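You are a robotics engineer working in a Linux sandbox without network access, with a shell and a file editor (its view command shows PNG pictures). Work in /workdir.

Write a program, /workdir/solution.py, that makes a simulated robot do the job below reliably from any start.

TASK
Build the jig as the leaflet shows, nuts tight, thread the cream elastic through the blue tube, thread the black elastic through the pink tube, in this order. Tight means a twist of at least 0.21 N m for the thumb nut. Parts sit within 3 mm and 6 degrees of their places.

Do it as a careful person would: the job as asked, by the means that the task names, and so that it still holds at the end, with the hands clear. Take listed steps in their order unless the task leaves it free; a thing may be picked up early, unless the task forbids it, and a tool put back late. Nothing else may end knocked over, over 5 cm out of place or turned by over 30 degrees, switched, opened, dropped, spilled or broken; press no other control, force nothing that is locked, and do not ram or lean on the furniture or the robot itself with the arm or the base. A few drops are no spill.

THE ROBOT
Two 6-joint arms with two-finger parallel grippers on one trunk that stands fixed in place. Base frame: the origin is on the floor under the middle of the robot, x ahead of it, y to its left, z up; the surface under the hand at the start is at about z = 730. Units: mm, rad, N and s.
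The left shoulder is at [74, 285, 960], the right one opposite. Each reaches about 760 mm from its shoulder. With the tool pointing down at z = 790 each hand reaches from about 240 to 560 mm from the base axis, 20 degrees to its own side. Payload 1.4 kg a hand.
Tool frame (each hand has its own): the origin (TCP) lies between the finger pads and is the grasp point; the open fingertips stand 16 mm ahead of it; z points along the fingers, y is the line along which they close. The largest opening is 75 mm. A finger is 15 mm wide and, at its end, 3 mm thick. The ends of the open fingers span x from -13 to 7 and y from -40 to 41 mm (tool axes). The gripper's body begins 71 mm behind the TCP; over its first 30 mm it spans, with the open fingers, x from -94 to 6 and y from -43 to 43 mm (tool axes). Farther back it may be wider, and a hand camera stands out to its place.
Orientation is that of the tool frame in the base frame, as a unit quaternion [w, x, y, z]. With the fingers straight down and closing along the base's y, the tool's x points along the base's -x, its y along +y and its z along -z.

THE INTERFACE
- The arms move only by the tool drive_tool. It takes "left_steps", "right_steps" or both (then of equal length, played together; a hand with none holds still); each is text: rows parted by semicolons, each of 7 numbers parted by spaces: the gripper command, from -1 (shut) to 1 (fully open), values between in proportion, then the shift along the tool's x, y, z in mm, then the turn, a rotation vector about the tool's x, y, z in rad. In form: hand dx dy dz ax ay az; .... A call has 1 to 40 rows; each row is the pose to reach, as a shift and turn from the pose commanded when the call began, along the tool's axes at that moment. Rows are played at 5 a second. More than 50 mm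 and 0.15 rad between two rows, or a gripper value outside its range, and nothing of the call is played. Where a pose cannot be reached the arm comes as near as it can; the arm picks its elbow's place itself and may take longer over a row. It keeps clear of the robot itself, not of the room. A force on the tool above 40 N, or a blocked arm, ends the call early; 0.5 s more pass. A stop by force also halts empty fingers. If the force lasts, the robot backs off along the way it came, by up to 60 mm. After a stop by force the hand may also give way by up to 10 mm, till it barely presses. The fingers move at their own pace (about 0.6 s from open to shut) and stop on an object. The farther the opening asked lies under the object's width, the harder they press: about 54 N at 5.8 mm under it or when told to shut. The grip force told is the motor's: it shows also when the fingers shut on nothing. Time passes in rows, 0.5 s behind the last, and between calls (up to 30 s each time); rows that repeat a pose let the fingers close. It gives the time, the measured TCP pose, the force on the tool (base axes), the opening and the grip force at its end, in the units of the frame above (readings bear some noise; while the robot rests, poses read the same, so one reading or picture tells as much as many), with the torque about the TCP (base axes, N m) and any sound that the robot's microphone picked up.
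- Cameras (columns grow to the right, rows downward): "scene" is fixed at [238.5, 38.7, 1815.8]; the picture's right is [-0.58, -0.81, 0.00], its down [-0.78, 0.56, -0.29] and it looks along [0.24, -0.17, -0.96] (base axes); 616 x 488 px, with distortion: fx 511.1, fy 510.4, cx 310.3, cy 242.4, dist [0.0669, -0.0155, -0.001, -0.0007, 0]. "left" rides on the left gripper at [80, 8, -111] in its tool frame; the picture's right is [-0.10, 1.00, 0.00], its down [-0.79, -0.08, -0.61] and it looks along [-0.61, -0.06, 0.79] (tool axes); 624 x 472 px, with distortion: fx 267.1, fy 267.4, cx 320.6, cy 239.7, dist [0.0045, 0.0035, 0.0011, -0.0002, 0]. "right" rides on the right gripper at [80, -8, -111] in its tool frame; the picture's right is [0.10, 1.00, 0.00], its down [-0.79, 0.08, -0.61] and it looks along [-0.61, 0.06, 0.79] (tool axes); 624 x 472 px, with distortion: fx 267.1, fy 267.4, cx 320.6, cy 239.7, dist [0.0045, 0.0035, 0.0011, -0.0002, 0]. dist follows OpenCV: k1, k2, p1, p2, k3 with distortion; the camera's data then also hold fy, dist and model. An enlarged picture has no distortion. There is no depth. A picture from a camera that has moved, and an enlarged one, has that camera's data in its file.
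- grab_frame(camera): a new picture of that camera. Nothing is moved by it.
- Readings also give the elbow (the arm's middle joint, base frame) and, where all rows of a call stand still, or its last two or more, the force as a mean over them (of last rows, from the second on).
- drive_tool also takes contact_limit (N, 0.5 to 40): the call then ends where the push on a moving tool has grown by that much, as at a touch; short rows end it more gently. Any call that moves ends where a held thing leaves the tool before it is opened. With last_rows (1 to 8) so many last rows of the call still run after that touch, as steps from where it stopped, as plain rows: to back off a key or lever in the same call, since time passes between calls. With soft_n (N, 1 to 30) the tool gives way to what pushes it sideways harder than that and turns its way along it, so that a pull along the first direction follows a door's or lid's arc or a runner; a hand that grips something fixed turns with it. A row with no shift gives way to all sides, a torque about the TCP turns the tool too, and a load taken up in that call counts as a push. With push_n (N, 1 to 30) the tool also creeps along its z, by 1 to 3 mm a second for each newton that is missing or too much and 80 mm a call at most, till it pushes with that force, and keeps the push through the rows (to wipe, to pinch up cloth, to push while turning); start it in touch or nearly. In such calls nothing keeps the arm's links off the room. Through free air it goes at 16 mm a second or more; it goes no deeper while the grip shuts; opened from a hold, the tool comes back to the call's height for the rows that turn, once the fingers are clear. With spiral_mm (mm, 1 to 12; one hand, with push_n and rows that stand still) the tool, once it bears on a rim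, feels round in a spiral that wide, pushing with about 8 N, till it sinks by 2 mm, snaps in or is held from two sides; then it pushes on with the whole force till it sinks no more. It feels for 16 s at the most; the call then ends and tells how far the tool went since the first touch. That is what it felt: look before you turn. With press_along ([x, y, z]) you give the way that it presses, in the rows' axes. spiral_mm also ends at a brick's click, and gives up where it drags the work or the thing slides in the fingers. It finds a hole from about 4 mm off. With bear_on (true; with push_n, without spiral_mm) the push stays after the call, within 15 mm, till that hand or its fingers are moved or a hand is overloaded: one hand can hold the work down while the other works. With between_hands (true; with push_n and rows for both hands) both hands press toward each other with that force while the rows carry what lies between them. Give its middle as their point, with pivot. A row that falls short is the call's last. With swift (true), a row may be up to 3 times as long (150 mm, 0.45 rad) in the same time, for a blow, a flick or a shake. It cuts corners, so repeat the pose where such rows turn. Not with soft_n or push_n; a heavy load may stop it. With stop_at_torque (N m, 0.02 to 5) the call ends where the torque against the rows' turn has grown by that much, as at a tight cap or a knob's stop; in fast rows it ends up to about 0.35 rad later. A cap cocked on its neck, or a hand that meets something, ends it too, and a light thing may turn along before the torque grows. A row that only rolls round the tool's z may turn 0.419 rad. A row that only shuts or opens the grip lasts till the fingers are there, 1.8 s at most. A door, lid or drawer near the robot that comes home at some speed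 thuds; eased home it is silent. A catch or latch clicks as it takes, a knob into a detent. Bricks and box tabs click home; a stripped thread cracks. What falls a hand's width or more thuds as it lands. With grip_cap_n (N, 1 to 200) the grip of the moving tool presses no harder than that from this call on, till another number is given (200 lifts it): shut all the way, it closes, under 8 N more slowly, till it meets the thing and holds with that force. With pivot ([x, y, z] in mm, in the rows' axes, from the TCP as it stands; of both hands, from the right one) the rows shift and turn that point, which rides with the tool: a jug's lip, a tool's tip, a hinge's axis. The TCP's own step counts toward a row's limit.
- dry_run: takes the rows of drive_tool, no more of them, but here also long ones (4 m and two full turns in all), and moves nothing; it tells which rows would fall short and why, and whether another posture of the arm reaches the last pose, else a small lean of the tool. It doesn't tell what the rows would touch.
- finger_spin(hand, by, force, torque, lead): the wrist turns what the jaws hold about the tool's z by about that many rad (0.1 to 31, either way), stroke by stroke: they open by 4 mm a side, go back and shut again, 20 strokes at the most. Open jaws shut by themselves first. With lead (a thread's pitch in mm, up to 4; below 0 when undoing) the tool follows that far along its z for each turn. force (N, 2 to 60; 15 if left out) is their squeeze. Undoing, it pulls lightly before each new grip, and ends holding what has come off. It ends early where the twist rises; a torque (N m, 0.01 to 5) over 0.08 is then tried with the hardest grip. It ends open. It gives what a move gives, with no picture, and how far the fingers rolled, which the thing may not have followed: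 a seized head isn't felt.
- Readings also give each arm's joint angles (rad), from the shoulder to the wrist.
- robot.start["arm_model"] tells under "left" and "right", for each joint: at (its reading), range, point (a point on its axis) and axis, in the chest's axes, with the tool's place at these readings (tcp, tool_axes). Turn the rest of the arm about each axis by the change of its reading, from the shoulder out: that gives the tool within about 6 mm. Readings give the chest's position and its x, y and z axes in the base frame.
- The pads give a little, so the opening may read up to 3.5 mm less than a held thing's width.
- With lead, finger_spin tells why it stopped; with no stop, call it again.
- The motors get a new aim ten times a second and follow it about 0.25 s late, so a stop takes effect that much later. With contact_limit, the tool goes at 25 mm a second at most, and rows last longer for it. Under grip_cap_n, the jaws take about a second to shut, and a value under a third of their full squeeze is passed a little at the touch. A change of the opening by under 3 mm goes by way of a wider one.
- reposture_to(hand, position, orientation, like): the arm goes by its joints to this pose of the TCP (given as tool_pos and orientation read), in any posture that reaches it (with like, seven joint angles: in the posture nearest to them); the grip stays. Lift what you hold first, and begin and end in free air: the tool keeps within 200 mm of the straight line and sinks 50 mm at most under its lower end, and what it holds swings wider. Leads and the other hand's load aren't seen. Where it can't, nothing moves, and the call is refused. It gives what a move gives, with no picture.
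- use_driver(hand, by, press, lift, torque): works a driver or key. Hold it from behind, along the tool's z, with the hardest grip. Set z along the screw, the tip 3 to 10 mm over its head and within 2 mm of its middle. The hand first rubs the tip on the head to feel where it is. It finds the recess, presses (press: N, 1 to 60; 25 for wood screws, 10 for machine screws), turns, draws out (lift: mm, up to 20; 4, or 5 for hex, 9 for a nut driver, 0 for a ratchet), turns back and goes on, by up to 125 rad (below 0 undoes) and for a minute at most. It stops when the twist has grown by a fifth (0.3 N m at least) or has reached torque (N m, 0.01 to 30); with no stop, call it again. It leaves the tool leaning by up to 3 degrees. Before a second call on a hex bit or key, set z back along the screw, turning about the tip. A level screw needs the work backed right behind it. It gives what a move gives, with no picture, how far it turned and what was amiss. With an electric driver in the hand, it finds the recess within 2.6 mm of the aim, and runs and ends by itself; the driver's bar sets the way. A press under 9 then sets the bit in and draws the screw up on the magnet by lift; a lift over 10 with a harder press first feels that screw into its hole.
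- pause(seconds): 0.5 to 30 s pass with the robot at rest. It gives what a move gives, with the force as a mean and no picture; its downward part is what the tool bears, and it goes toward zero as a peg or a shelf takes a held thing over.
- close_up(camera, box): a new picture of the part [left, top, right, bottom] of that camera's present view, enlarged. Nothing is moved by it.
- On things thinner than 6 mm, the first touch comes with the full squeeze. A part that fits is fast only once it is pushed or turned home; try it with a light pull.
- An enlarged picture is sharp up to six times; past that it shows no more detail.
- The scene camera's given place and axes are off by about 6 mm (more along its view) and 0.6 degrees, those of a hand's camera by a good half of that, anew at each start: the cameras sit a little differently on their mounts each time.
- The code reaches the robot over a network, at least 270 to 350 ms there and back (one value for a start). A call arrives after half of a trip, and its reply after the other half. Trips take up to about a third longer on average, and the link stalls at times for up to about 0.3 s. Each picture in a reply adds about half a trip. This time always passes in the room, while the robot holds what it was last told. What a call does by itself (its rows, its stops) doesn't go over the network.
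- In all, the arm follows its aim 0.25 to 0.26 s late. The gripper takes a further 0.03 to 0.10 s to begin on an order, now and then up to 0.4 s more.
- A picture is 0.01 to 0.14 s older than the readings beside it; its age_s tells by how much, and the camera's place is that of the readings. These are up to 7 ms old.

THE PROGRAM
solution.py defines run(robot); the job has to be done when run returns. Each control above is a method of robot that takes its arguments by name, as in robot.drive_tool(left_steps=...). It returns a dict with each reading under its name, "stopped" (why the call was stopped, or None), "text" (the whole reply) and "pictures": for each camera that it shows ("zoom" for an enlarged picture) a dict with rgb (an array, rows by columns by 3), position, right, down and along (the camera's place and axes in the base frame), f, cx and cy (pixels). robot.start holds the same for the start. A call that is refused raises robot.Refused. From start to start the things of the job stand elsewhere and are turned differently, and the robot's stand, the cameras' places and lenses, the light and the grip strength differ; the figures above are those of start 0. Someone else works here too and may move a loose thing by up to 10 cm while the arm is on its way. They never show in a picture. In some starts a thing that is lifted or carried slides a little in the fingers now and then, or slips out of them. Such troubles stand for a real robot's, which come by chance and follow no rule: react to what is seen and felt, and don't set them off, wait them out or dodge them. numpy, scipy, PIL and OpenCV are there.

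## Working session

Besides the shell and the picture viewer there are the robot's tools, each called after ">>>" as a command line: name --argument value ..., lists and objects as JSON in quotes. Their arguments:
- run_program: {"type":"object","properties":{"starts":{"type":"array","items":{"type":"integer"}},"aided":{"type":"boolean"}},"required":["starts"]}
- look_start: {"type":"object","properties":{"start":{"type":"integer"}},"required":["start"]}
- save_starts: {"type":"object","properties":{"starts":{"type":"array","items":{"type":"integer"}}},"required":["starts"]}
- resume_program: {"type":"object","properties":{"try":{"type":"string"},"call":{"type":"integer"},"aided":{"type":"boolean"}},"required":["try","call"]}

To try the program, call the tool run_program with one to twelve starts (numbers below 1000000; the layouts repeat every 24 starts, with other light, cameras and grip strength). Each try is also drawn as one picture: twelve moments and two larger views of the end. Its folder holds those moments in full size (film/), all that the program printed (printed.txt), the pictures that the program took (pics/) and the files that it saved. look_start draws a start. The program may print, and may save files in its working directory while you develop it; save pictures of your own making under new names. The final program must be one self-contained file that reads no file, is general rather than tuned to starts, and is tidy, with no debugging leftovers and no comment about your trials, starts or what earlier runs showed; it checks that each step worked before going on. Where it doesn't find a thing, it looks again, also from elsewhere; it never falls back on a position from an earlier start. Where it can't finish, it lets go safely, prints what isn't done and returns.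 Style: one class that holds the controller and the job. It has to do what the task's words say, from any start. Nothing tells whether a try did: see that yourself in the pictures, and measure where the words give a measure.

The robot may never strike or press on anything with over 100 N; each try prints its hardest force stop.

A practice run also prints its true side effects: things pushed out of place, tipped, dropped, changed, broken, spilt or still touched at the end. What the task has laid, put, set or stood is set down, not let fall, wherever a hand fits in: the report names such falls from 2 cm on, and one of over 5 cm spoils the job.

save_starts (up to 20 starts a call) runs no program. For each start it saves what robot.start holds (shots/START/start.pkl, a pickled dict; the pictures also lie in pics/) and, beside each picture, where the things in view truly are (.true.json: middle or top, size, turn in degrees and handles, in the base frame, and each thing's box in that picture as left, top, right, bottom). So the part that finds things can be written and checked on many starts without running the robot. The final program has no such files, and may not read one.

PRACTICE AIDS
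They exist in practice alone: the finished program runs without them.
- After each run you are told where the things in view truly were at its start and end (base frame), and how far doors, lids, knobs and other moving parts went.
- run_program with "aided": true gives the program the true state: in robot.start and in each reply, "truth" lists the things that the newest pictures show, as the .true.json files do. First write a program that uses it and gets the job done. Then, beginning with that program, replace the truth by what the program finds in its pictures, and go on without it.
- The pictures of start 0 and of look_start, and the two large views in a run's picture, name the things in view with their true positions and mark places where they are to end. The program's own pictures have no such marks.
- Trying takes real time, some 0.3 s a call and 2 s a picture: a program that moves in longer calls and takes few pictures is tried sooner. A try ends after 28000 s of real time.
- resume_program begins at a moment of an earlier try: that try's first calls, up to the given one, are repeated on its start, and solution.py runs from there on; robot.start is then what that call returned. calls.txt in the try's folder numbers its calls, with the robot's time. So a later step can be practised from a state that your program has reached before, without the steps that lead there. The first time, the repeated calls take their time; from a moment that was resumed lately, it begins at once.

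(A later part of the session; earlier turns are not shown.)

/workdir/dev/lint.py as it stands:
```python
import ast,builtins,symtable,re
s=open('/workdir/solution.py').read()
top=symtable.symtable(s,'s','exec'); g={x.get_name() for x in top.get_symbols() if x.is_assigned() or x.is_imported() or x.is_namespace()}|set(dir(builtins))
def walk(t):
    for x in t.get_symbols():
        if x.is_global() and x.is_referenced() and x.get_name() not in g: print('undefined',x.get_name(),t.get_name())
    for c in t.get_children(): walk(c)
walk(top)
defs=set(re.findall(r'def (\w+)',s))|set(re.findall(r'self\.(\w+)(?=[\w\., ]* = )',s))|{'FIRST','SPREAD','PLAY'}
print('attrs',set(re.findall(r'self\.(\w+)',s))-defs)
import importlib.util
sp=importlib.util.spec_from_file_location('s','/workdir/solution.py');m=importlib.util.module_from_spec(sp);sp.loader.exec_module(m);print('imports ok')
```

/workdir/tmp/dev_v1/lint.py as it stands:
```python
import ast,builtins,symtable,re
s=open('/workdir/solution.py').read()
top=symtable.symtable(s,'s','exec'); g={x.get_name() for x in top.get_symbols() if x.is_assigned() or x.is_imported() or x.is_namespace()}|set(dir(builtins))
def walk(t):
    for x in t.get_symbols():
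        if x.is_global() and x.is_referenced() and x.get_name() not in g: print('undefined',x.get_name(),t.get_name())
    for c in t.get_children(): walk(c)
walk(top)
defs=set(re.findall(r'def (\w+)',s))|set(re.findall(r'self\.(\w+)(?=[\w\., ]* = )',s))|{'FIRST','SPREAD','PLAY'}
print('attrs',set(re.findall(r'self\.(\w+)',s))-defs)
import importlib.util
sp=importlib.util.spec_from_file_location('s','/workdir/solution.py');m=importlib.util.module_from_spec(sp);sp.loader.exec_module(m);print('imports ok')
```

>>> run_program --starts '[72,73,75,76,77,78]' --aided true

```text
start 72: the program ran to its end; ended at 110 s after 56 calls; force stops 0; side effects: none; picture: runs/047_start72/film.png
truly, at the start (base frame, mm): jig base middle [534.0, -174.0, 782.0], turned -151.0 degrees; bunched blue tube middle [587.0, -451.0, 754.0], turned -43.0 degrees; guide pipe middle [247.0, -346.0, 774.0], turned -130.0 degrees; clamp bar middle [340.0, -414.0, 736.0], turned -99.0 degrees; bunched pink tube middle [327.0, -129.0, 754.0], turned -94.0 degrees; guide pipe middle [534.0, -318.0, 774.0], turned -155.0 degrees; clamp bar middle [311.0, -485.0, 736.0], turned 121.0 degrees; thumb nut middle [442.0, -593.0, 738.0], turned -88.0 degrees; thumb nut middle [408.0, -327.0, 738.0], turned 112.0 degrees; cream elastic middle [367.0, 186.0, 732.0]; blue tube top [587.0, -451.0, 754.0], turned -43.0 degrees; black elastic middle [459.0, 275.0, 731.0]; pink tube top [327.0, -129.0, 754.0], turned -94.0 degrees; bodkin middle [303.0, 64.0, 732.0], turned -108.0 degrees; bodkin middle [461.0, 136.0, 732.0], turned -80.0 degrees
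truly, at the end (base frame, mm): jig base middle [534.0, -174.0, 782.0], turned -151.0 degrees; bunched blue tube middle [587.0, -451.0, 754.0], turned -43.0 degrees; guide pipe middle [247.0, -346.0, 774.0], turned -130.0 degrees; clamp bar middle [340.0, -414.0, 736.0], turned -99.0 degrees; bunched pink tube middle [327.0, -129.0, 754.0], turned -94.0 degrees; guide pipe middle [534.0, -318.0, 774.0], turned -155.0 degrees; clamp bar middle [311.0, -485.0, 736.0], turned 121.0 degrees; thumb nut middle [442.0, -593.0, 738.0], turned -88.0 degrees; thumb nut middle [408.0, -327.0, 738.0], turned 112.0 degrees; cream elastic middle [367.0, 186.0, 732.0]; blue tube top [587.0, -451.0, 754.0], turned -43.0 degrees; black elastic middle [459.0, 275.0, 731.0]; pink tube top [327.0, -129.0, 754.0], turned -94.0 degrees; bodkin middle [461.0, 136.0, 732.0], turned -80.0 degrees; bodkin middle [303.0, 64.0, 732.0], turned -108.0 degrees; leaflet middle [761.0, 22.0, 863.0], turned -94.0 degrees

start 73: the program ran to its end; ended at 109 s after 56 calls; force stops 0; side effects: none; picture: runs/047_start73/film.png
truly, at the start (base frame, mm): jig base middle [516.0, -152.0, 782.0], turned 83.0 degrees; bunched blue tube middle [399.0, -437.0, 754.0], turned 166.0 degrees; guide pipe middle [517.0, -313.0, 774.0], turned 157.0 degrees; clamp bar middle [705.0, -375.0, 736.0], turned -150.0 degrees; bunched pink tube middle [432.0, -343.0, 754.0], turned -30.0 degrees; guide pipe middle [417.0, -574.0, 774.0], turned -44.0 degrees; clamp bar middle [594.0, -488.0, 736.0], turned -68.0 degrees; thumb nut middle [682.0, -133.0, 738.0], turned 172.0 degrees; thumb nut middle [608.0, -302.0, 738.0], turned 50.0 degrees; cream elastic middle [421.0, 253.0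, 732.0]; blue tube top [399.0, -437.0, 754.0], turned 166.0 degrees; black elastic middle [600.0, 189.0, 732.0]; pink tube top [432.0, -343.0, 754.0], turned -30.0 degrees; bodkin middle [410.0, 115.0, 732.0], turned -85.0 degrees; bodkin middle [559.0, 56.0, 732.0], turned -98.0 degrees; kettle lid middle [-86.0, -721.0, 1075.0], turned to -0.0 degrees (shut 0.0, open 82.0)
truly, at the end (base frame, mm): jig base middle [516.0, -152.0, 782.0], turned 83.0 degrees; bunched blue tube middle [399.0, -437.0, 754.0], turned 166.0 degrees; guide pipe middle [517.0, -313.0, 774.0], turned 157.0 degrees; clamp bar middle [705.0, -375.0, 736.0], turned -150.0 degrees; bunched pink tube middle [432.0, -343.0, 754.0], turned -30.0 degrees; guide pipe middle [417.0, -574.0, 774.0], turned -44.0 degrees; clamp bar middle [594.0, -488.0, 736.0], turned -68.0 degrees; thumb nut middle [682.0, -133.0, 738.0], turned 172.0 degrees; thumb nut middle [608.0, -302.0, 738.0], turned 50.0 degrees; cream elastic middle [421.0, 253.0, 732.0]; blue tube top [399.0, -437.0, 754.0], turned 166.0 degrees; black elastic middle [600.0, 189.0, 732.0]; pink tube top [432.0, -343.0, 754.0], turned -30.0 degrees; bodkin middle [410.0, 115.0, 732.0], turned -85.0 degrees; bodkin middle [559.0, 56.0, 732.0], turned -98.0 degrees; kettle base middle [-82.0, -720.0, 871.0], turned 180.0 degrees
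truly, parts that move: kettle lid turns from 0 (shut) to 82 (open) degrees: -0 at the start, -0 to -0 on the way, -0 at the end

start 75: the program ran to its end; ended at 111 s after 56 calls; force stops 0; side effects: none; picture: runs/047_start75/film.png
truly, at the start (base frame, mm): jig base middle [548.0, -140.0, 782.0], turned -90.0 degrees; bunched blue tube middle [362.0, -124.0, 754.0], turned -165.0 degrees; guide pipe middle [664.0, -516.0, 774.0], turned -163.0 degrees; clamp bar middle [538.0, -296.0, 736.0], turned -80.0 degrees; bunched pink tube middle [374.0, -339.0, 754.0], turned 128.0 degrees; guide pipe middle [342.0, -444.0, 774.0], turned 17.0 degrees; clamp bar middle [379.0, -566.0, 736.0], turned -37.0 degrees; thumb nut middle [683.0, -263.0, 738.0], turned -35.0 degrees; thumb nut middle [350.0, -261.0, 738.0], turned 105.0 degrees; cream elastic middle [431.0, 220.0, 732.0]; blue tube top [362.0, -124.0, 754.0], turned -165.0 degrees; black elastic middle [536.0, 233.0, 732.0]; pink tube top [374.0, -339.0, 754.0], turned 128.0 degrees; bodkin middle [395.0, 86.0, 732.0], turned -95.0 degrees; bodkin middle [590.0, 106.0, 732.0], turned -57.0 degrees
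truly, at the end (base frame, mm): jig base middle [548.0, -140.0, 782.0], turned -90.0 degrees; bunched blue tube middle [362.0, -124.0, 754.0], turned -165.0 degrees; guide pipe middle [664.0, -516.0, 774.0], turned -163.0 degrees; clamp bar middle [538.0, -296.0, 736.0], turned -80.0 degrees; bunched pink tube middle [374.0, -339.0, 754.0], turned 128.0 degrees; guide pipe middle [342.0, -444.0, 774.0], turned 17.0 degrees; clamp bar middle [379.0, -566.0, 736.0], turned -37.0 degrees; thumb nut middle [683.0, -263.0, 738.0], turned -35.0 degrees; thumb nut middle [350.0, -261.0, 738.0], turned 105.0 degrees; cream elastic middle [431.0, 220.0, 732.0]; blue tube top [362.0, -124.0, 754.0], turned -165.0 degrees; black elastic middle [536.0, 233.0, 732.0]; pink tube top [374.0, -339.0, 754.0], turned 128.0 degrees; bodkin middle [395.0, 86.0, 732.0], turned -95.0 degrees; bodkin middle [590.0, 106.0, 732.0], turned -57.0 degrees; leaflet middle [845.0, -94.0, 863.0], turned -98.0 degrees

start 76: the program ran to its end; ended at 109 s after 56 calls; force stops 0; side effects: none; picture: runs/047_start76/film.png
truly, at the start (base frame, mm): jig base middle [542.0, -175.0, 782.0], turned -105.0 degrees; bunched blue tube middle [299.0, -341.0, 754.0], turned -57.0 degrees; guide pipe middle [446.0, -338.0, 774.0], turned -127.0 degrees; clamp bar middle [277.0, -170.0, 736.0], turned 169.0 degrees; bunched pink tube middle [352.0, -594.0, 754.0], turned -79.0 degrees; guide pipe middle [272.0, -268.0, 774.0], turned -5.0 degrees; clamp bar middle [565.0, -412.0, 736.0], turned 90.0 degrees; thumb nut middle [710.0, -283.0, 738.0], turned 94.0 degrees; thumb nut middle [377.0, -87.0, 738.0], turned 161.0 degrees; cream elastic middle [347.0, 293.0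, 726.0]; blue tube top [299.0, -341.0, 754.0], turned -57.0 degrees; black elastic middle [518.0, 236.0, 732.0]; pink tube top [352.0, -594.0, 754.0], turned -79.0 degrees; bodkin middle [334.0, 157.0, 740.0], turned -87.0 degrees; bodkin middle [491.0, 99.0, 732.0], turned -92.0 degrees
truly, at the end (base frame, mm): jig base middle [542.0, -175.0, 782.0], turned -105.0 degrees; bunched blue tube middle [299.0, -341.0, 754.0], turned -57.0 degrees; guide pipe middle [446.0, -338.0, 774.0], turned -127.0 degrees; clamp bar middle [277.0, -170.0, 736.0], turned 169.0 degrees; bunched pink tube middle [352.0, -594.0, 754.0], turned -79.0 degrees; guide pipe middle [272.0, -268.0, 774.0], turned -5.0 degrees; clamp bar middle [565.0, -412.0, 736.0], turned 90.0 degrees; thumb nut middle [710.0, -283.0, 738.0], turned 94.0 degrees; thumb nut middle [377.0, -87.0, 738.0], turned 161.0 degrees; cream elastic middle [347.0, 293.0, 726.0]; blue tube top [299.0, -341.0, 754.0], turned -57.0 degrees; black elastic middle [518.0, 236.0, 732.0]; pink tube top [352.0, -594.0, 754.0], turned -79.0 degrees; bodkin middle [491.0, 99.0, 732.0], turned -92.0 degrees; bodkin middle [334.0, 157.0, 740.0], turned -87.0 degrees; leaflet middle [749.0, 37.0, 863.0], turned -90.0 degrees

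start 77: the program ran to its end; ended at 113 s after 56 calls; force stops 0; side effects: none; picture: runs/047_start77/film.png
truly, at the start (base frame, mm): jig base middle [427.0, -220.0, 782.0], turned -75.0 degrees; bunched blue tube middle [574.0, -617.0, 754.0], turned -112.0 degrees; guide pipe middle [694.0, -333.0, 774.0], turned 129.0 degrees; clamp bar middle [398.0, -519.0, 736.0], turned -59.0 degrees; bunched pink tube middle [691.0, -495.0, 754.0], turned 137.0 degrees; guide pipe middle [468.0, -360.0, 774.0], turned 56.0 degrees; clamp bar middle [271.0, -274.0, 736.0], turned -1.0 degrees; thumb nut middle [309.0, -404.0, 738.0], turned -157.0 degrees; thumb nut middle [365.0, -403.0, 738.0], turned 163.0 degrees; cream elastic middle [385.0, 184.0, 732.0]; blue tube top [574.0, -617.0, 754.0], turned -112.0 degrees; black elastic middle [514.0, 168.0, 732.0]; pink tube top [691.0, -495.0, 754.0], turned 137.0 degrees; bodkin middle [367.0, 47.0, 732.0], turned -88.0 degrees; bodkin middle [501.0, 30.0, 732.0], turned -88.0 degrees; kettle base middle [-132.0, -770.0, 871.0], turned 180.0 degrees
truly, at the end (base frame, mm): jig base middle [427.0, -220.0, 782.0], turned -75.0 degrees; bunched blue tube middle [574.0, -617.0, 754.0], turned -112.0 degrees; guide pipe middle [694.0, -333.0, 774.0], turned 129.0 degrees; clamp bar middle [398.0, -519.0, 736.0], turned -59.0 degrees; bunched pink tube middle [691.0, -495.0, 754.0], turned 137.0 degrees; guide pipe middle [468.0, -360.0, 774.0], turned 56.0 degrees; clamp bar middle [271.0, -274.0, 736.0], turned -1.0 degrees; thumb nut middle [309.0, -404.0, 738.0], turned -157.0 degrees; thumb nut middle [365.0, -403.0, 738.0], turned 163.0 degrees; cream elastic middle [385.0, 184.0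, 732.0]; blue tube top [574.0, -617.0, 754.0], turned -112.0 degrees; black elastic middle [514.0, 168.0, 732.0]; pink tube top [691.0, -495.0, 754.0], turned 137.0 degrees; bodkin middle [367.0, 47.0, 732.0], turned -88.0 degrees; bodkin middle [501.0, 30.0, 732.0], turned -88.0 degrees; leaflet middle [725.0, 4.0, 863.0], turned -79.0 degrees

start 78: the program ran to its end; ended at 111 s after 56 calls; force stops 0; side effects: none; picture: runs/047_start78/film.png
truly, at the start (base frame, mm): jig base middle [513.0, -216.0, 782.0], turned -84.0 degrees; bunched blue tube middle [448.0, -480.0, 754.0], turned 27.0 degrees; guide pipe middle [393.0, -257.0, 774.0], turned -134.0 degrees; clamp bar middle [507.0, -582.0, 736.0], turned -43.0 degrees; bunched pink tube middle [662.0, -80.0, 754.0], turned -106.0 degrees; guide pipe middle [384.0, -570.0, 774.0], turned -111.0 degrees; clamp bar middle [651.0, -371.0, 736.0], turned 164.0 degrees; thumb nut middle [427.0, -332.0, 738.0], turned -29.0 degrees; thumb nut middle [650.0, -265.0, 738.0], turned -32.0 degrees; cream elastic middle [576.0, 260.0, 663.0]; blue tube top [448.0, -480.0, 754.0], turned 27.0 degrees; black elastic middle [547.0, 167.0, 733.0]; pink tube top [662.0, -80.0, 754.0], turned -106.0 degrees; bodkin middle [529.0, 30.0, 744.0], turned -88.0 degrees; bodkin middle [566.0, 134.0, 735.0], turned -93.0 degrees
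truly, at the end (base frame, mm): jig base middle [513.0, -216.0, 782.0], turned -84.0 degrees; bunched blue tube middle [448.0, -480.0, 754.0], turned 27.0 degrees; guide pipe middle [393.0, -257.0, 774.0], turned -134.0 degrees; clamp bar middle [507.0, -582.0, 736.0], turned -43.0 degrees; bunched pink tube middle [662.0, -80.0, 754.0], turned -106.0 degrees; guide pipe middle [384.0, -570.0, 774.0], turned -111.0 degrees; clamp bar middle [651.0, -371.0, 736.0], turned 164.0 degrees; thumb nut middle [427.0, -332.0, 738.0], turned -29.0 degrees; thumb nut middle [650.0, -265.0, 738.0], turned -32.0 degrees; cream elastic middle [576.0, 260.0, 663.0]; blue tube top [448.0, -480.0, 754.0], turned 27.0 degrees; black elastic middle [547.0, 167.0, 733.0]; pink tube top [662.0, -80.0, 754.0], turned -106.0 degrees; bodkin middle [529.0, 30.0, 744.0], turned -88.0 degrees; bodkin middle [566.0, 134.0, 735.0], turned -93.0 degrees; leaflet middle [821.0, -63.0, 863.0], turned -94.0 degrees
```

```bash
cd /workdir; cp tmp/final_v3.py solution.py; for d in runs/047_*; do echo $d; grep -E 'RES|TEXT|Error' $d/log.txt | sed 's/np.float[36][24]//g' | cut -c1-250; done
```

```text
runs/047_start72
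RES (32.5, 26, 112, 9, 103, 19) (26.5, 68, 29, 78, 92.6, 17) 0 True took 3.5 [26.8 66.7 28.9 77.2 93.2 17.7] drift deg [(0.2), (0.1), (0.1)] read [(0.1), (0.1), (0.1)]
RES (32.5, 26, 112, 9, 103, 19) (26.5, 69, 26.5, 79, 92.6, 17) 0 True took 4.1 [26.9 67.  27.8 77.6 93.2 17.6] drift deg [(0.2), (0.1), (0.1)] read [(0.1), (0.1), (0.1)]
RES (32.5, 26, 112, 9, 103, 19) (26.5, 66, 33, 76, 92.6, 17) 0 True took 3.0 [26.7 63.8 34.1 74.8 93.3 17.6] drift deg [(0.1), (0.1), (0.1)] read [(0.1), (0.1), (0.1)]
RES (32.5, 26, 112, 9, 103, 19) (26.5, 64, 37, 74, 92.6, 17) 0 True took 2.7 [26.8 62.  37.7 72.6 93.3 17.5] drift deg [(0.2), (0.2), (0.2)] read [(0.1), (0.1), (0.1)]
RES (32.5, 26, 112, 9, 103, 19) (26.5, 62, 41, 72, 92.6, 17) 0 True took 2.5 [26.8 60.6 40.8 71.4 93.2 17.5] drift deg [(0.2), (0.1), (0.1)] read [(0.1), (0.1), (0.1)]
RES (26.5, 10, 140, -15, 103, 19) (26.5, 52, 57, 60, 92.6, 17) 0 True took 2.4 [26.7 50.6 58.  59.4 93.3 17.6] drift deg [(-0.1), (-0.1), (-0.1)] read [(0.0), (0.0), (0.0)]
RES (26.5, 55, 55, 65, 92, 17) (26.5, 68, 29, 78, 92.6, 17) 0 True took 2.6 [26.6 66.6 28.5 77.5 92.5 17.4] drift deg [(0.3), (0.2), (0.2)] read [(0.1), (0.1), (0.1)]
RES (26.5, 68, 29, 78, 92.6, 17) (32.5, 26, 112, 9, 103, 19) 0 True took 3.4 [ 32.4  27.3 112.8  10.4 102.3  18.8] drift deg [(-0.6), (-0.5), (-0.4)] read [(0.1), (0.1), (0.1)]
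runs/047_start73
RES (32.5, 26, 112, 9, 103, 19) (26.5, 68, 29, 78, 92.6, 17) 0 True took 3.4 [26.9 67.3 29.3 78.1 93.4 17.7] drift deg [(0.1), (1.3), (0.1)] read [(0.2), (0.5), (0.1)]
RES (32.5, 26, 112, 9, 103, 19) (26.5, 69, 26.5, 79, 92.6, 17) 0 True took 4.0 [26.8 67.3 28.4 77.6 93.2 17.6] drift deg [(-0.0), (-0.0), (-0.0)] read [(0.0), (0.0), (0.0)]
RES (32.5, 26, 112, 9, 103, 19) (26.5, 66, 33, 76, 92.6, 17) 0 True took 3.2 [26.8 64.4 34.5 75.1 93.  17.5] drift deg [(0.2), (-0.0), (-0.0)] read [(0.1), (0.0), (0.0)]
RES (32.5, 26, 112, 9, 103, 19) (26.5, 64, 37, 74, 92.6, 17) 0 True took 2.6 [26.8 62.5 38.1 73.5 93.  17.5] drift deg [(0.0), (-0.0), (-0.0)] read [(0.0), (0.1), (0.1)]
RES (32.5, 26, 112, 9, 103, 19) (26.5, 62, 41, 72, 92.6, 17) 0 True took 2.4 [26.7 60.9 41.6 71.7 93.1 17.2] drift deg [(-0.0), (-0.1), (-0.1)] read [(0.0), (0.0), (0.0)]
RES (26.5, 10, 140, -15, 103, 19) (26.5, 52, 57, 60, 92.6, 17) 0 True took 2.4 [26.5 50.7 58.  59.6 93.  17.4] drift deg [(-0.0), (-0.0), (-0.0)] read [(0.0), (0.0), (0.0)]
RES (26.5, 55, 55, 65, 92, 17) (26.5, 68, 29, 78, 92.6, 17) 0 True took 2.6 [26.6 67.1 29.4 78.  92.4 17.2] drift deg [(-0.0), (-0.0), (-0.0)] read [(0.0), (0.0), (0.0)]
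RES (26.5, 68, 29, 78, 92.6, 17) (32.5, 26, 112, 9, 103, 19) 0 True took 3.4 [ 32.4  27.7 111.   10.2 102.4  18.6] drift deg [(-0.1), (-0.0), (-0.0)] read [(0.0), (0.0), (0.0)]
runs/047_start75
RES (32.5, 26, 112, 9, 103, 19) (26.5, 68, 29, 78, 92.6, 17) 0 True took 3.4 [26.9 66.2 30.6 77.  93.2 17.6] drift deg [(-0.1), (-0.0), (-0.0)] read [(0.0), (0.0), (0.0)]
RES (32.5, 26, 112, 9, 103, 19) (26.5, 69, 26.5, 79, 92.6, 17) 0 True took 4.0 [26.9 68.1 27.  78.5 93.2 17.7] drift deg [(-0.0), (-0.0), (-0.0)] read [(0.0), (0.0), (0.0)]
RES (32.5, 26, 112, 9, 103, 19) (26.5, 66, 33, 76, 92.6, 17) 0 True took 3.0 [26.8 64.6 34.1 75.4 93.  17.6] drift deg [(-0.0), (-0.0), (-0.0)] read [(0.0), (0.0), (0.0)]
RES (32.5, 26, 112, 9, 103, 19) (26.5, 64, 37, 74, 92.6, 17) 0 True took 2.7 [26.7 62.4 38.  73.1 93.2 17.6] drift deg [(-0.0), (-0.0), (-0.0)] read [(0.0), (0.0), (0.0)]
RES (32.5, 26, 112, 9, 103, 19) (26.5, 62, 41, 72, 92.6, 17) 0 True took 2.5 [26.9 61.4 40.4 72.1 93.2 17.5] drift deg [(0.0), (0.0), (0.0)] read [(0.0), (0.0), (0.0)]
RES (26.5, 10, 140, -15, 103, 19) (26.5, 52, 57, 60, 92.6, 17) 0 True took 2.4 [26.7 50.1 58.9 58.7 93.2 17.4] drift deg [(-0.1), (-0.1), (-0.1)] read [(0.0), (0.0), (0.0)]
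RES (26.5, 55, 55, 65, 92, 17) (26.5, 68, 29, 78, 92.6, 17) 0 True took 2.6 [26.6 66.2 30.8 76.9 92.6 17.3] drift deg [(-0.0), (-0.0), (-0.0)] read [(0.0), (0.0), (0.0)]
RES (26.5, 68, 29, 78, 92.6, 17) (32.5, 26, 112, 9, 103, 19) 0 True took 3.5 [ 32.2  27.2 112.1   9.5 102.1  18.5] drift deg [(-0.0), (-0.0), (-0.0)] read [(0.0), (0.0), (0.0)]
runs/047_start76
RES (32.5, 26, 112, 9, 103, 19) (26.5, 68, 29, 78, 92.6, 17) 0 True took 3.6 [26.9 67.8 29.6 76.3 93.1 17.5] drift deg [(-0.7), (-0.1), (-0.0)] read [(0.2), (0.1), (0.1)]
RES (32.5, 26, 112, 9, 103, 19) (26.5, 69, 26.5, 79, 92.6, 17) 0 True took 4.0 [26.8 67.2 29.6 76.3 93.3 17.6] drift deg [(-0.1), (-0.1), (-0.1)] read [(0.1), (0.1), (0.0)]
RES (32.5, 26, 112, 9, 103, 19) (26.5, 66, 33, 76, 92.6, 17) 0 True took 3.1 [26.8 64.8 34.3 75.6 93.  17.7] drift deg [(-0.0), (-0.1), (-0.0)] read [(0.0), (0.0), (0.0)]
RES (32.5, 26, 112, 9, 103, 19) (26.5, 64, 37, 74, 92.6, 17) 0 True took 2.7 [27.  62.6 38.2 73.3 93.3 17.7] drift deg [(-0.0), (-0.0), (0.0)] read [(0.0), (0.0), (0.0)]
RES (32.5, 26, 112, 9, 103, 19) (26.5, 62, 41, 72, 92.6, 17) 0 True took 2.5 [26.8 61.  40.8 72.1 93.3 17.5] drift deg [(0.0), (-0.0), (-0.0)] read [(0.0), (0.0), (0.0)]
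RES (26.5, 10, 140, -15, 103, 19) (26.5, 52, 57, 60, 92.6, 17) 0 True took 2.4 [26.7 50.5 58.1 59.2 93.3 17.8] drift deg [(-0.0), (-0.0), (-0.0)] read [(0.0), (0.0), (0.0)]
RES (26.5, 55, 55, 65, 92, 17) (26.5, 68, 29, 78, 92.6, 17) 0 True took 2.6 [26.5 66.4 30.9 76.4 92.7 17.5] drift deg [(-0.0), (-0.0), (-0.0)] read [(0.0), (0.0), (0.0)]
RES (26.5, 68, 29, 78, 92.6, 17) (32.5, 26, 112, 9, 103, 19) 0 True took 3.5 [ 32.2  27.3 111.3   9.9 102.3  18.7] drift deg [(3.8), (0.0), (0.0)] read [(0.4), (0.0), (0.0)]
runs/047_start77
RES (6, 26, 112, 9, 103, 19) (0, 68, 29, 78, 92.6, 17) 0 True took 3.6 [ 0.4 65.8 31.5 76.4 93.2 17.4] drift deg [(-0.0), (-0.1), (-0.1)] read [(0.0), (0.0), (0.0)]
RES (6, 26, 112, 9, 103, 19) (0, 69, 26.5, 79, 92.6, 17) 0 True took 4.1 [ 0.4 67.  28.5 77.9 93.2 17.6] drift deg [(-0.1), (-0.1), (-0.1)] read [(0.0), (0.0), (0.0)]
RES (6, 26, 112, 9, 103, 19) (0, 66, 33, 76, 92.6, 17) 0 True took 3.1 [ 0.4 64.6 33.8 75.1 93.1 17.5] drift deg [(0.1), (0.1), (0.1)] read [(0.1), (0.1), (0.1)]
RES (6, 26, 112, 9, 103, 19) (0, 64, 37, 74, 92.6, 17) 0 True took 2.6 [ 0.3 61.7 39.5 72.4 93.2 17.3] drift deg [(0.1), (-0.1), (-0.1)] read [(0.0), (0.0), (0.0)]
RES (6, 26, 112, 9, 103, 19) (0, 62, 41, 72, 92.6, 17) 0 True took 2.7 [ 0.3 60.5 42.2 71.4 93.  17.7] drift deg [(-0.1), (-0.1), (-0.1)] read [(0.0), (0.0), (0.0)]
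RES (0, 10, 140, -15, 103, 19) (0, 52, 57, 60, 92.6, 17) 0 True took 2.5 [ 0.3 50.8 57.9 59.2 93.  17.4] drift deg [(-0.1), (-0.2), (-0.1)] read [(0.0), (0.0), (0.0)]
RES (0, 55, 55, 65, 92, 17) (0, 68, 29, 78, 92.6, 17) 0 True took 2.6 [ 0.2 67.1 29.1 77.8 92.6 17.4] drift deg [(-0.1), (-0.1), (-0.1)] read [(0.0), (0.0), (0.0)]
RES (0, 68, 29, 78, 92.6, 17) (6, 26, 112, 9, 103, 19) 0 True took 3.5 [  5.7  28.3 110.4  10.2 102.2  18.6] drift deg [(0.1), (0.0), (0.0)] read [(0.0), (0.0), (0.0)]
runs/047_start78
RES (6, 26, 112, 9, 103, 19) (0, 68, 29, 78, 92.6, 17) 0 True took 3.4 [ 0.4 66.  31.  76.8 93.2 17.7] drift deg [(-0.1), (-0.1), (-0.1)] read [(0.0), (0.0), (0.0)]
RES (6, 26, 112, 9, 103, 19) (0, 69, 26.5, 79, 92.6, 17) 0 True took 4.0 [ 0.3 67.4 27.7 78.4 93.3 17.5] drift deg [(-0.1), (-0.1), (-0.1)] read [(0.0), (0.0), (0.0)]
RES (6, 26, 112, 9, 103, 19) (0, 66, 33, 76, 92.6, 17) 0 True took 3.0 [ 0.3 64.4 34.2 75.3 93.1 17.6] drift deg [(-0.1), (-0.1), (-0.1)] read [(0.0), (0.0), (0.0)]
RES (6, 26, 112, 9, 103, 19) (0, 64, 37, 74, 92.6, 17) 0 True took 2.7 [ 0.3 62.8 37.5 73.7 93.3 17.5] drift deg [(-0.1), (-0.1), (-0.1)] read [(0.0), (0.0), (0.0)]
RES (6, 26, 112, 9, 103, 19) (0, 62, 41, 72, 92.6, 17) 0 True took 2.5 [ 0.3 60.6 42.  71.3 93.3 17.6] drift deg [(-0.1), (-0.1), (-0.1)] read [(0.0), (0.0), (0.0)]
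RES (0, 10, 140, -15, 103, 19) (0, 52, 57, 60, 92.6, 17) 0 True took 2.4 [ 0.3 50.3 58.4 59.1 93.2 17.7] drift deg [(-0.1), (-0.1), (-0.1)] read [(0.0), (0.0), (0.0)]
RES (0, 55, 55, 65, 92, 17) (0, 68, 29, 78, 92.6, 17) 0 True took 2.7 [ 0.2 65.9 31.3 76.9 92.8 17.5] drift deg [(-0.1), (-0.1), (-0.1)] read [(0.0), (0.0), (0.0)]
RES (0, 68, 29, 78, 92.6, 17) (6, 26, 112, 9, 103, 19) 0 True took 3.4 [  5.9  27.7 111.2   9.9 102.1  18.3] drift deg [(0.0), (0.0), (0.0)] read [(0.0), (0.0), (0.0)]
```

```bash
cd /workdir; ls; ls dev tmp | head -100; cmp solution.py tmp/final_v3.py && echo same; wc -l solution.py; cat build.sh
```

```text
build.sh
dev
pics
runs
shots
solution.py
start0
tmp
dev:
arm.py
at.py
basic.py
build.py
calib.py
calib_job.py
calls.py
consts.py
crop.py
detect.py
e1.py
e2.py
e3.py
e4.py
e5.py
e6.py
ed.py
evaldet.py
final.py
job.py
kin.py
lint.py
load.py
main.py
mont.py
off.py
pick.py
pics.py
plan.py
script.py
script_full.py
script_l15.py
script_main.py
shapes.py
show.py
strip.py
sum.py
thread.py
trace.py
vision.py

tmp:
a.png
a.py
a1.py
a2.py
a3.py
a4.py
a5.py
a6.py
a7.py
a8.py
b1.py
ba.py
body.pkl
body.py
body2.py
body3.py
c1.py
c2.py
c3.py
c4.py
c5.py
c6.py
c7.py
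c8.py
c9.py
c9a.txt
c9b.txt
cal10.pkl
calfit.py
chk.py
d1.py
d2.py
d3.py
des.py
dev_bak
dev_v1
f1.py
f2.py
final_v1.py
final_v2.py
final_v3.py
g.py
h1.py
h2.py
k.py
l15.py
m.png
m0.png
m1.png
m2.png
mapv.py
obs.pkl
p1.py
p2.py
p3.py
p4.py
p5.py
same
2897 solution.py
#!/bin/sh
cd /workdir/dev
PARTS="kin.py shapes.py vision.py detect.py calib.py consts.py arm.py plan.py job.py calib_job.py"
for f in pick.py build.py thread.py main.py; do [ -f $f ] && PARTS="$PARTS $f"; done
if [ "$1" = final ]; then cat $PARTS > ../solution.py; python3 strip.py; else cat $PARTS trace.py script.py > ../solution.py; fi
python3 -c "import ast;ast.parse(open('/workdir/solution.py').read())" && (python3 -m pyflakes ../solution.py 2>/dev/null | grep -v redefin | head; true)
```

```bash
cd /workdir; cp dev/script_full.py dev/script.py; ./build.sh final; python3 dev/lint.py; awk 'length>120' solution.py | head; diff tmp/final_v3.py solution.py; grep -n "def play" -A48 solution.py
```

```text
attrs set()
imports ok
1049c1049
< SHOULDER, ROLL = 1, 5
---
> SHOULDER, ELBOW, ROLL = 1, 2, 5
1215c1215,1216
<         """Send the motors through these joint aims. False where the rows were cut short."""
---
>         """Send the motors through these joint aims. False where the rows were cut short.
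>         A nearly straight elbow is turned slowly, or the hand would trail its readings."""
1219c1220,1221
<             n = int(max(far / step, turn / 0.135)) + 1
---
>             bend = max(min(last[ELBOW], aim[ELBOW]) - FORE_BEND, 0.2)
>             n = int(max(far / step, turn / 0.135, abs(aim[ELBOW] - last[ELBOW]) / (0.7 * bend ** 2))) + 1
1214:    def play(self, hand, aims, hold=2, step=46.0, **options):
1215-        """Send the motors through these joint aims. False where the rows were cut short.
1216-        A nearly straight elbow is turned slowly, or the hand would trail its readings."""
1217-        poses, last = [], self.aim[hand]
1218-        for aim in aims:
1219-            far, turn = gap(forward(hand, last), forward(hand, aim))
1220-            bend = max(min(last[ELBOW], aim[ELBOW]) - FORE_BEND, 0.2)
1221-            n = int(max(far / step, turn / 0.135, abs(aim[ELBOW] - last[ELBOW]) / (0.7 * bend ** 2))) + 1
1222-            poses += [last + (aim - last) * (i + 1) / n for i in range(n)]
1223-            last = aim
1224-        poses += [last] * hold
1225-        for first in range(0, len(poses), 40):
1226-            back, chunk = inv(forward(hand, self.aim[hand])), poses[first:first + 40]
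1227-            rows = [[self.opening[hand] / 37.5 - 1, *untwist(back @ forward(hand, q))] for q in chunk]
1228-            text = ";".join(" ".join("%.4f" % v for v in row) for row in rows)
1229-            self.reply = self.robot.drive_tool(**{hand + "_steps": text}, **options)
1230-            self.aim[hand] = chunk[-1]
1231-            if self.reply["stopped"] or "out of reach" in self.reply["text"]:
1232-                self.resync(hand)
1233-                self.check_hold(hand)
1234-                return False
1235-        return True
1236-
1237-    def resync(self, hand):
1238-        self.aim[hand], self.lag[hand] = self.joints(hand), np.zeros(6)
1239-
1240-    def follow(self, hand, poses, touching=False, **options):
1241-        """Pass through true tool poses, each joint's aim leading by what its friction holds back."""
1242-        q, lag, aims = self.joints(hand), self.lag[hand], []
1243-        for T in poses:
1244-            goal = self.cal.readings(hand, T)
1245-            if goal is None:
1246-                raise Trouble("a pose is out of reach")
1247-            lag, q = np.clip(lag + 20 * (goal - q), *BAND), goal
1248-            aims.append(goal + lag)
1249-        self.lag[hand] = lag
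1250-        done = self.play(hand, aims, **options)
1251-        if done and not touching:
1252-            self.aim[hand] = self.aim[hand] + 0.5 * np.clip(self.joints(hand) - q, -0.02, 0.02)
1253-        return done
1254-
1255-    def line(self, hand, T, step=30.0, **options):
1256-        return self.follow(hand, straight(self.tool(hand), T, step), **options)
1257-
1258-    def settle(self, hand, T, within=1.0, point=(0, 0, 10), weights=np.eye(3), tries=4, lever=60.0):
1259-        """Trim the pose. Joints stick and jump, so only those are moved that gain more than they scatter."""
1260-
1261-        def miss(q):
1262-            now = self.cal.tool(hand, q)
```

```bash
cd /workdir; cp solution.py tmp/final_v4.py; cat tmp/chk.py | head -40
```

```text
import numpy as np
# start: base(x,y,yaw), blue, pink, pipes, bars(x,y,z,yaw), nuts, cream, black
R={
72:((474,-126,94),(518,-122,787),(429,-129,787),[(429,-128,787),(518,-121,787)],[(470,-92,805,-85),(475,-161,805,95)],[(476,-160,819),(471,-91,819)],(517,-118),(433,-127)),
73:((432,-129,94),(477,-124,788),(387,-130,788),[(476,-124,787),(387,-131,787)],[(435,-164,805,-85),(429,-95,805,94)],[(434,-163,819),(429,-94,819)],(479,-119),(391,-129)),
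74:((457,-164,96),(502,-158,787),(412,-167,788),[(502,-158,787),(412,-168,787)],[(461,-198,805,-84),(453,-131,805,96)],[(454,-130,819),(461,-198,819)],(503,-154),(416,-163)),
75:((440,-143,98),(484,-138,787),(396,-147,788),[(395,-148,787),(484,-136,787)],[(444,-176,805,-82),(434,-108,805,98)],[(444,-177,819),(435,-109,819)],(487,-131),(399,-140)),
76:((408,-139,97),(452,-132,788),(363,-144,787),[(363,-144,787),(452,-133,787)],[(403,-106,805,98),(413,-172,805,98)],[(412,-173,819),(403,-105,819)],(454,-126),(367,-139)),
77:((427,-220,-75),(383,-233,787),(471,-210,788),[(470,-210,787),(383,-233,787)],[(419,-188,805,-75),(435,-254,805,-74)],[(435,-254,819),(418,-187,819)],(387,-228),(474,-208)),
78:((396,-213,-82),(352,-221,788),(441,-209,787),[(352,-220,787),(441,-208,787)],[(400,-247,805,99),(391,-179,805,99)],[(401,-247,819),(391,-179,819)],(356,-216),(445,-201)),
79:((455,-155,96),(499,-149,788),(411,-158,788),[(411,-158,787),(500,-149,787)],[(459,-189,805,96),(451,-121,805,96)],[(452,-120,819),(459,-189,819)],(503,-144),(416,-156)),
80:((391,-181,-75),(348,-194,788),(434,-169,788),[(435,-170,787),(348,-194,787)],[(382,-148,805,106),(401,-214,805,105)],[(382,-147,819),(400,-214,819)],(352,-187),(438,-164)),
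81:((432,-137,94),(477,-134,787),(387,-138,787),[(387,-139,787),(477,-133,787)],[(429,-103,805,-86),(434,-171,805,94)],[(434,-171,819),(430,-102,819)],(480,-127),(392,-135)),
82:((441,-128,94),(485,-124,787),(395,-131,788),[(486,-127,787),(396,-132,787)],[(437,-95,805,95),(443,-164,805,94)],[(438,-94,819),(443,-163,819)],(488,-116),(400,-127)),
83:((428,-136,97),(473,-129,787),(384,-140,788),[(384,-140,787),(473,-129,787)],[(425,-102,805,97),(433,-170,805,-83)],[(433,-170,819),(424,-102,819)],(476,-125),(388,-136)),
}
def check(R):
  for s,(B,blue,pink,pipes,bars,nuts,cream,black) in R.items():
    a=np.radians(B[2]); M=np.array([[np.cos(a),np.sin(a)],[-np.sin(a),np.cos(a)]])
    L=lambda p: M@(np.array(p[:2],float)-B[:2])
    e=lambda p,t: np.linalg.norm(np.r_[L(p),p[2]-730]-t)
    out=[e(blue,(0,-45,58)),e(pink,(0,45,58))]+[e(p,(0,45*np.sign(L(p)[1]),57.5)) for p in pipes]+[e(p,(34.5*np.sign(L(p)[0]),0,76)) for p in bars]+[e(p,(34.5*np.sign(L(p)[0]),0,89.5)) for p in nuts]
    print(s,np.round(out,1),'bar deg',[round((p[3]-B[2]+90)%180-90) for p in bars],'cream',L(cream).round(),'black',L(black).round())
if __name__=='__main__': check(R)
```

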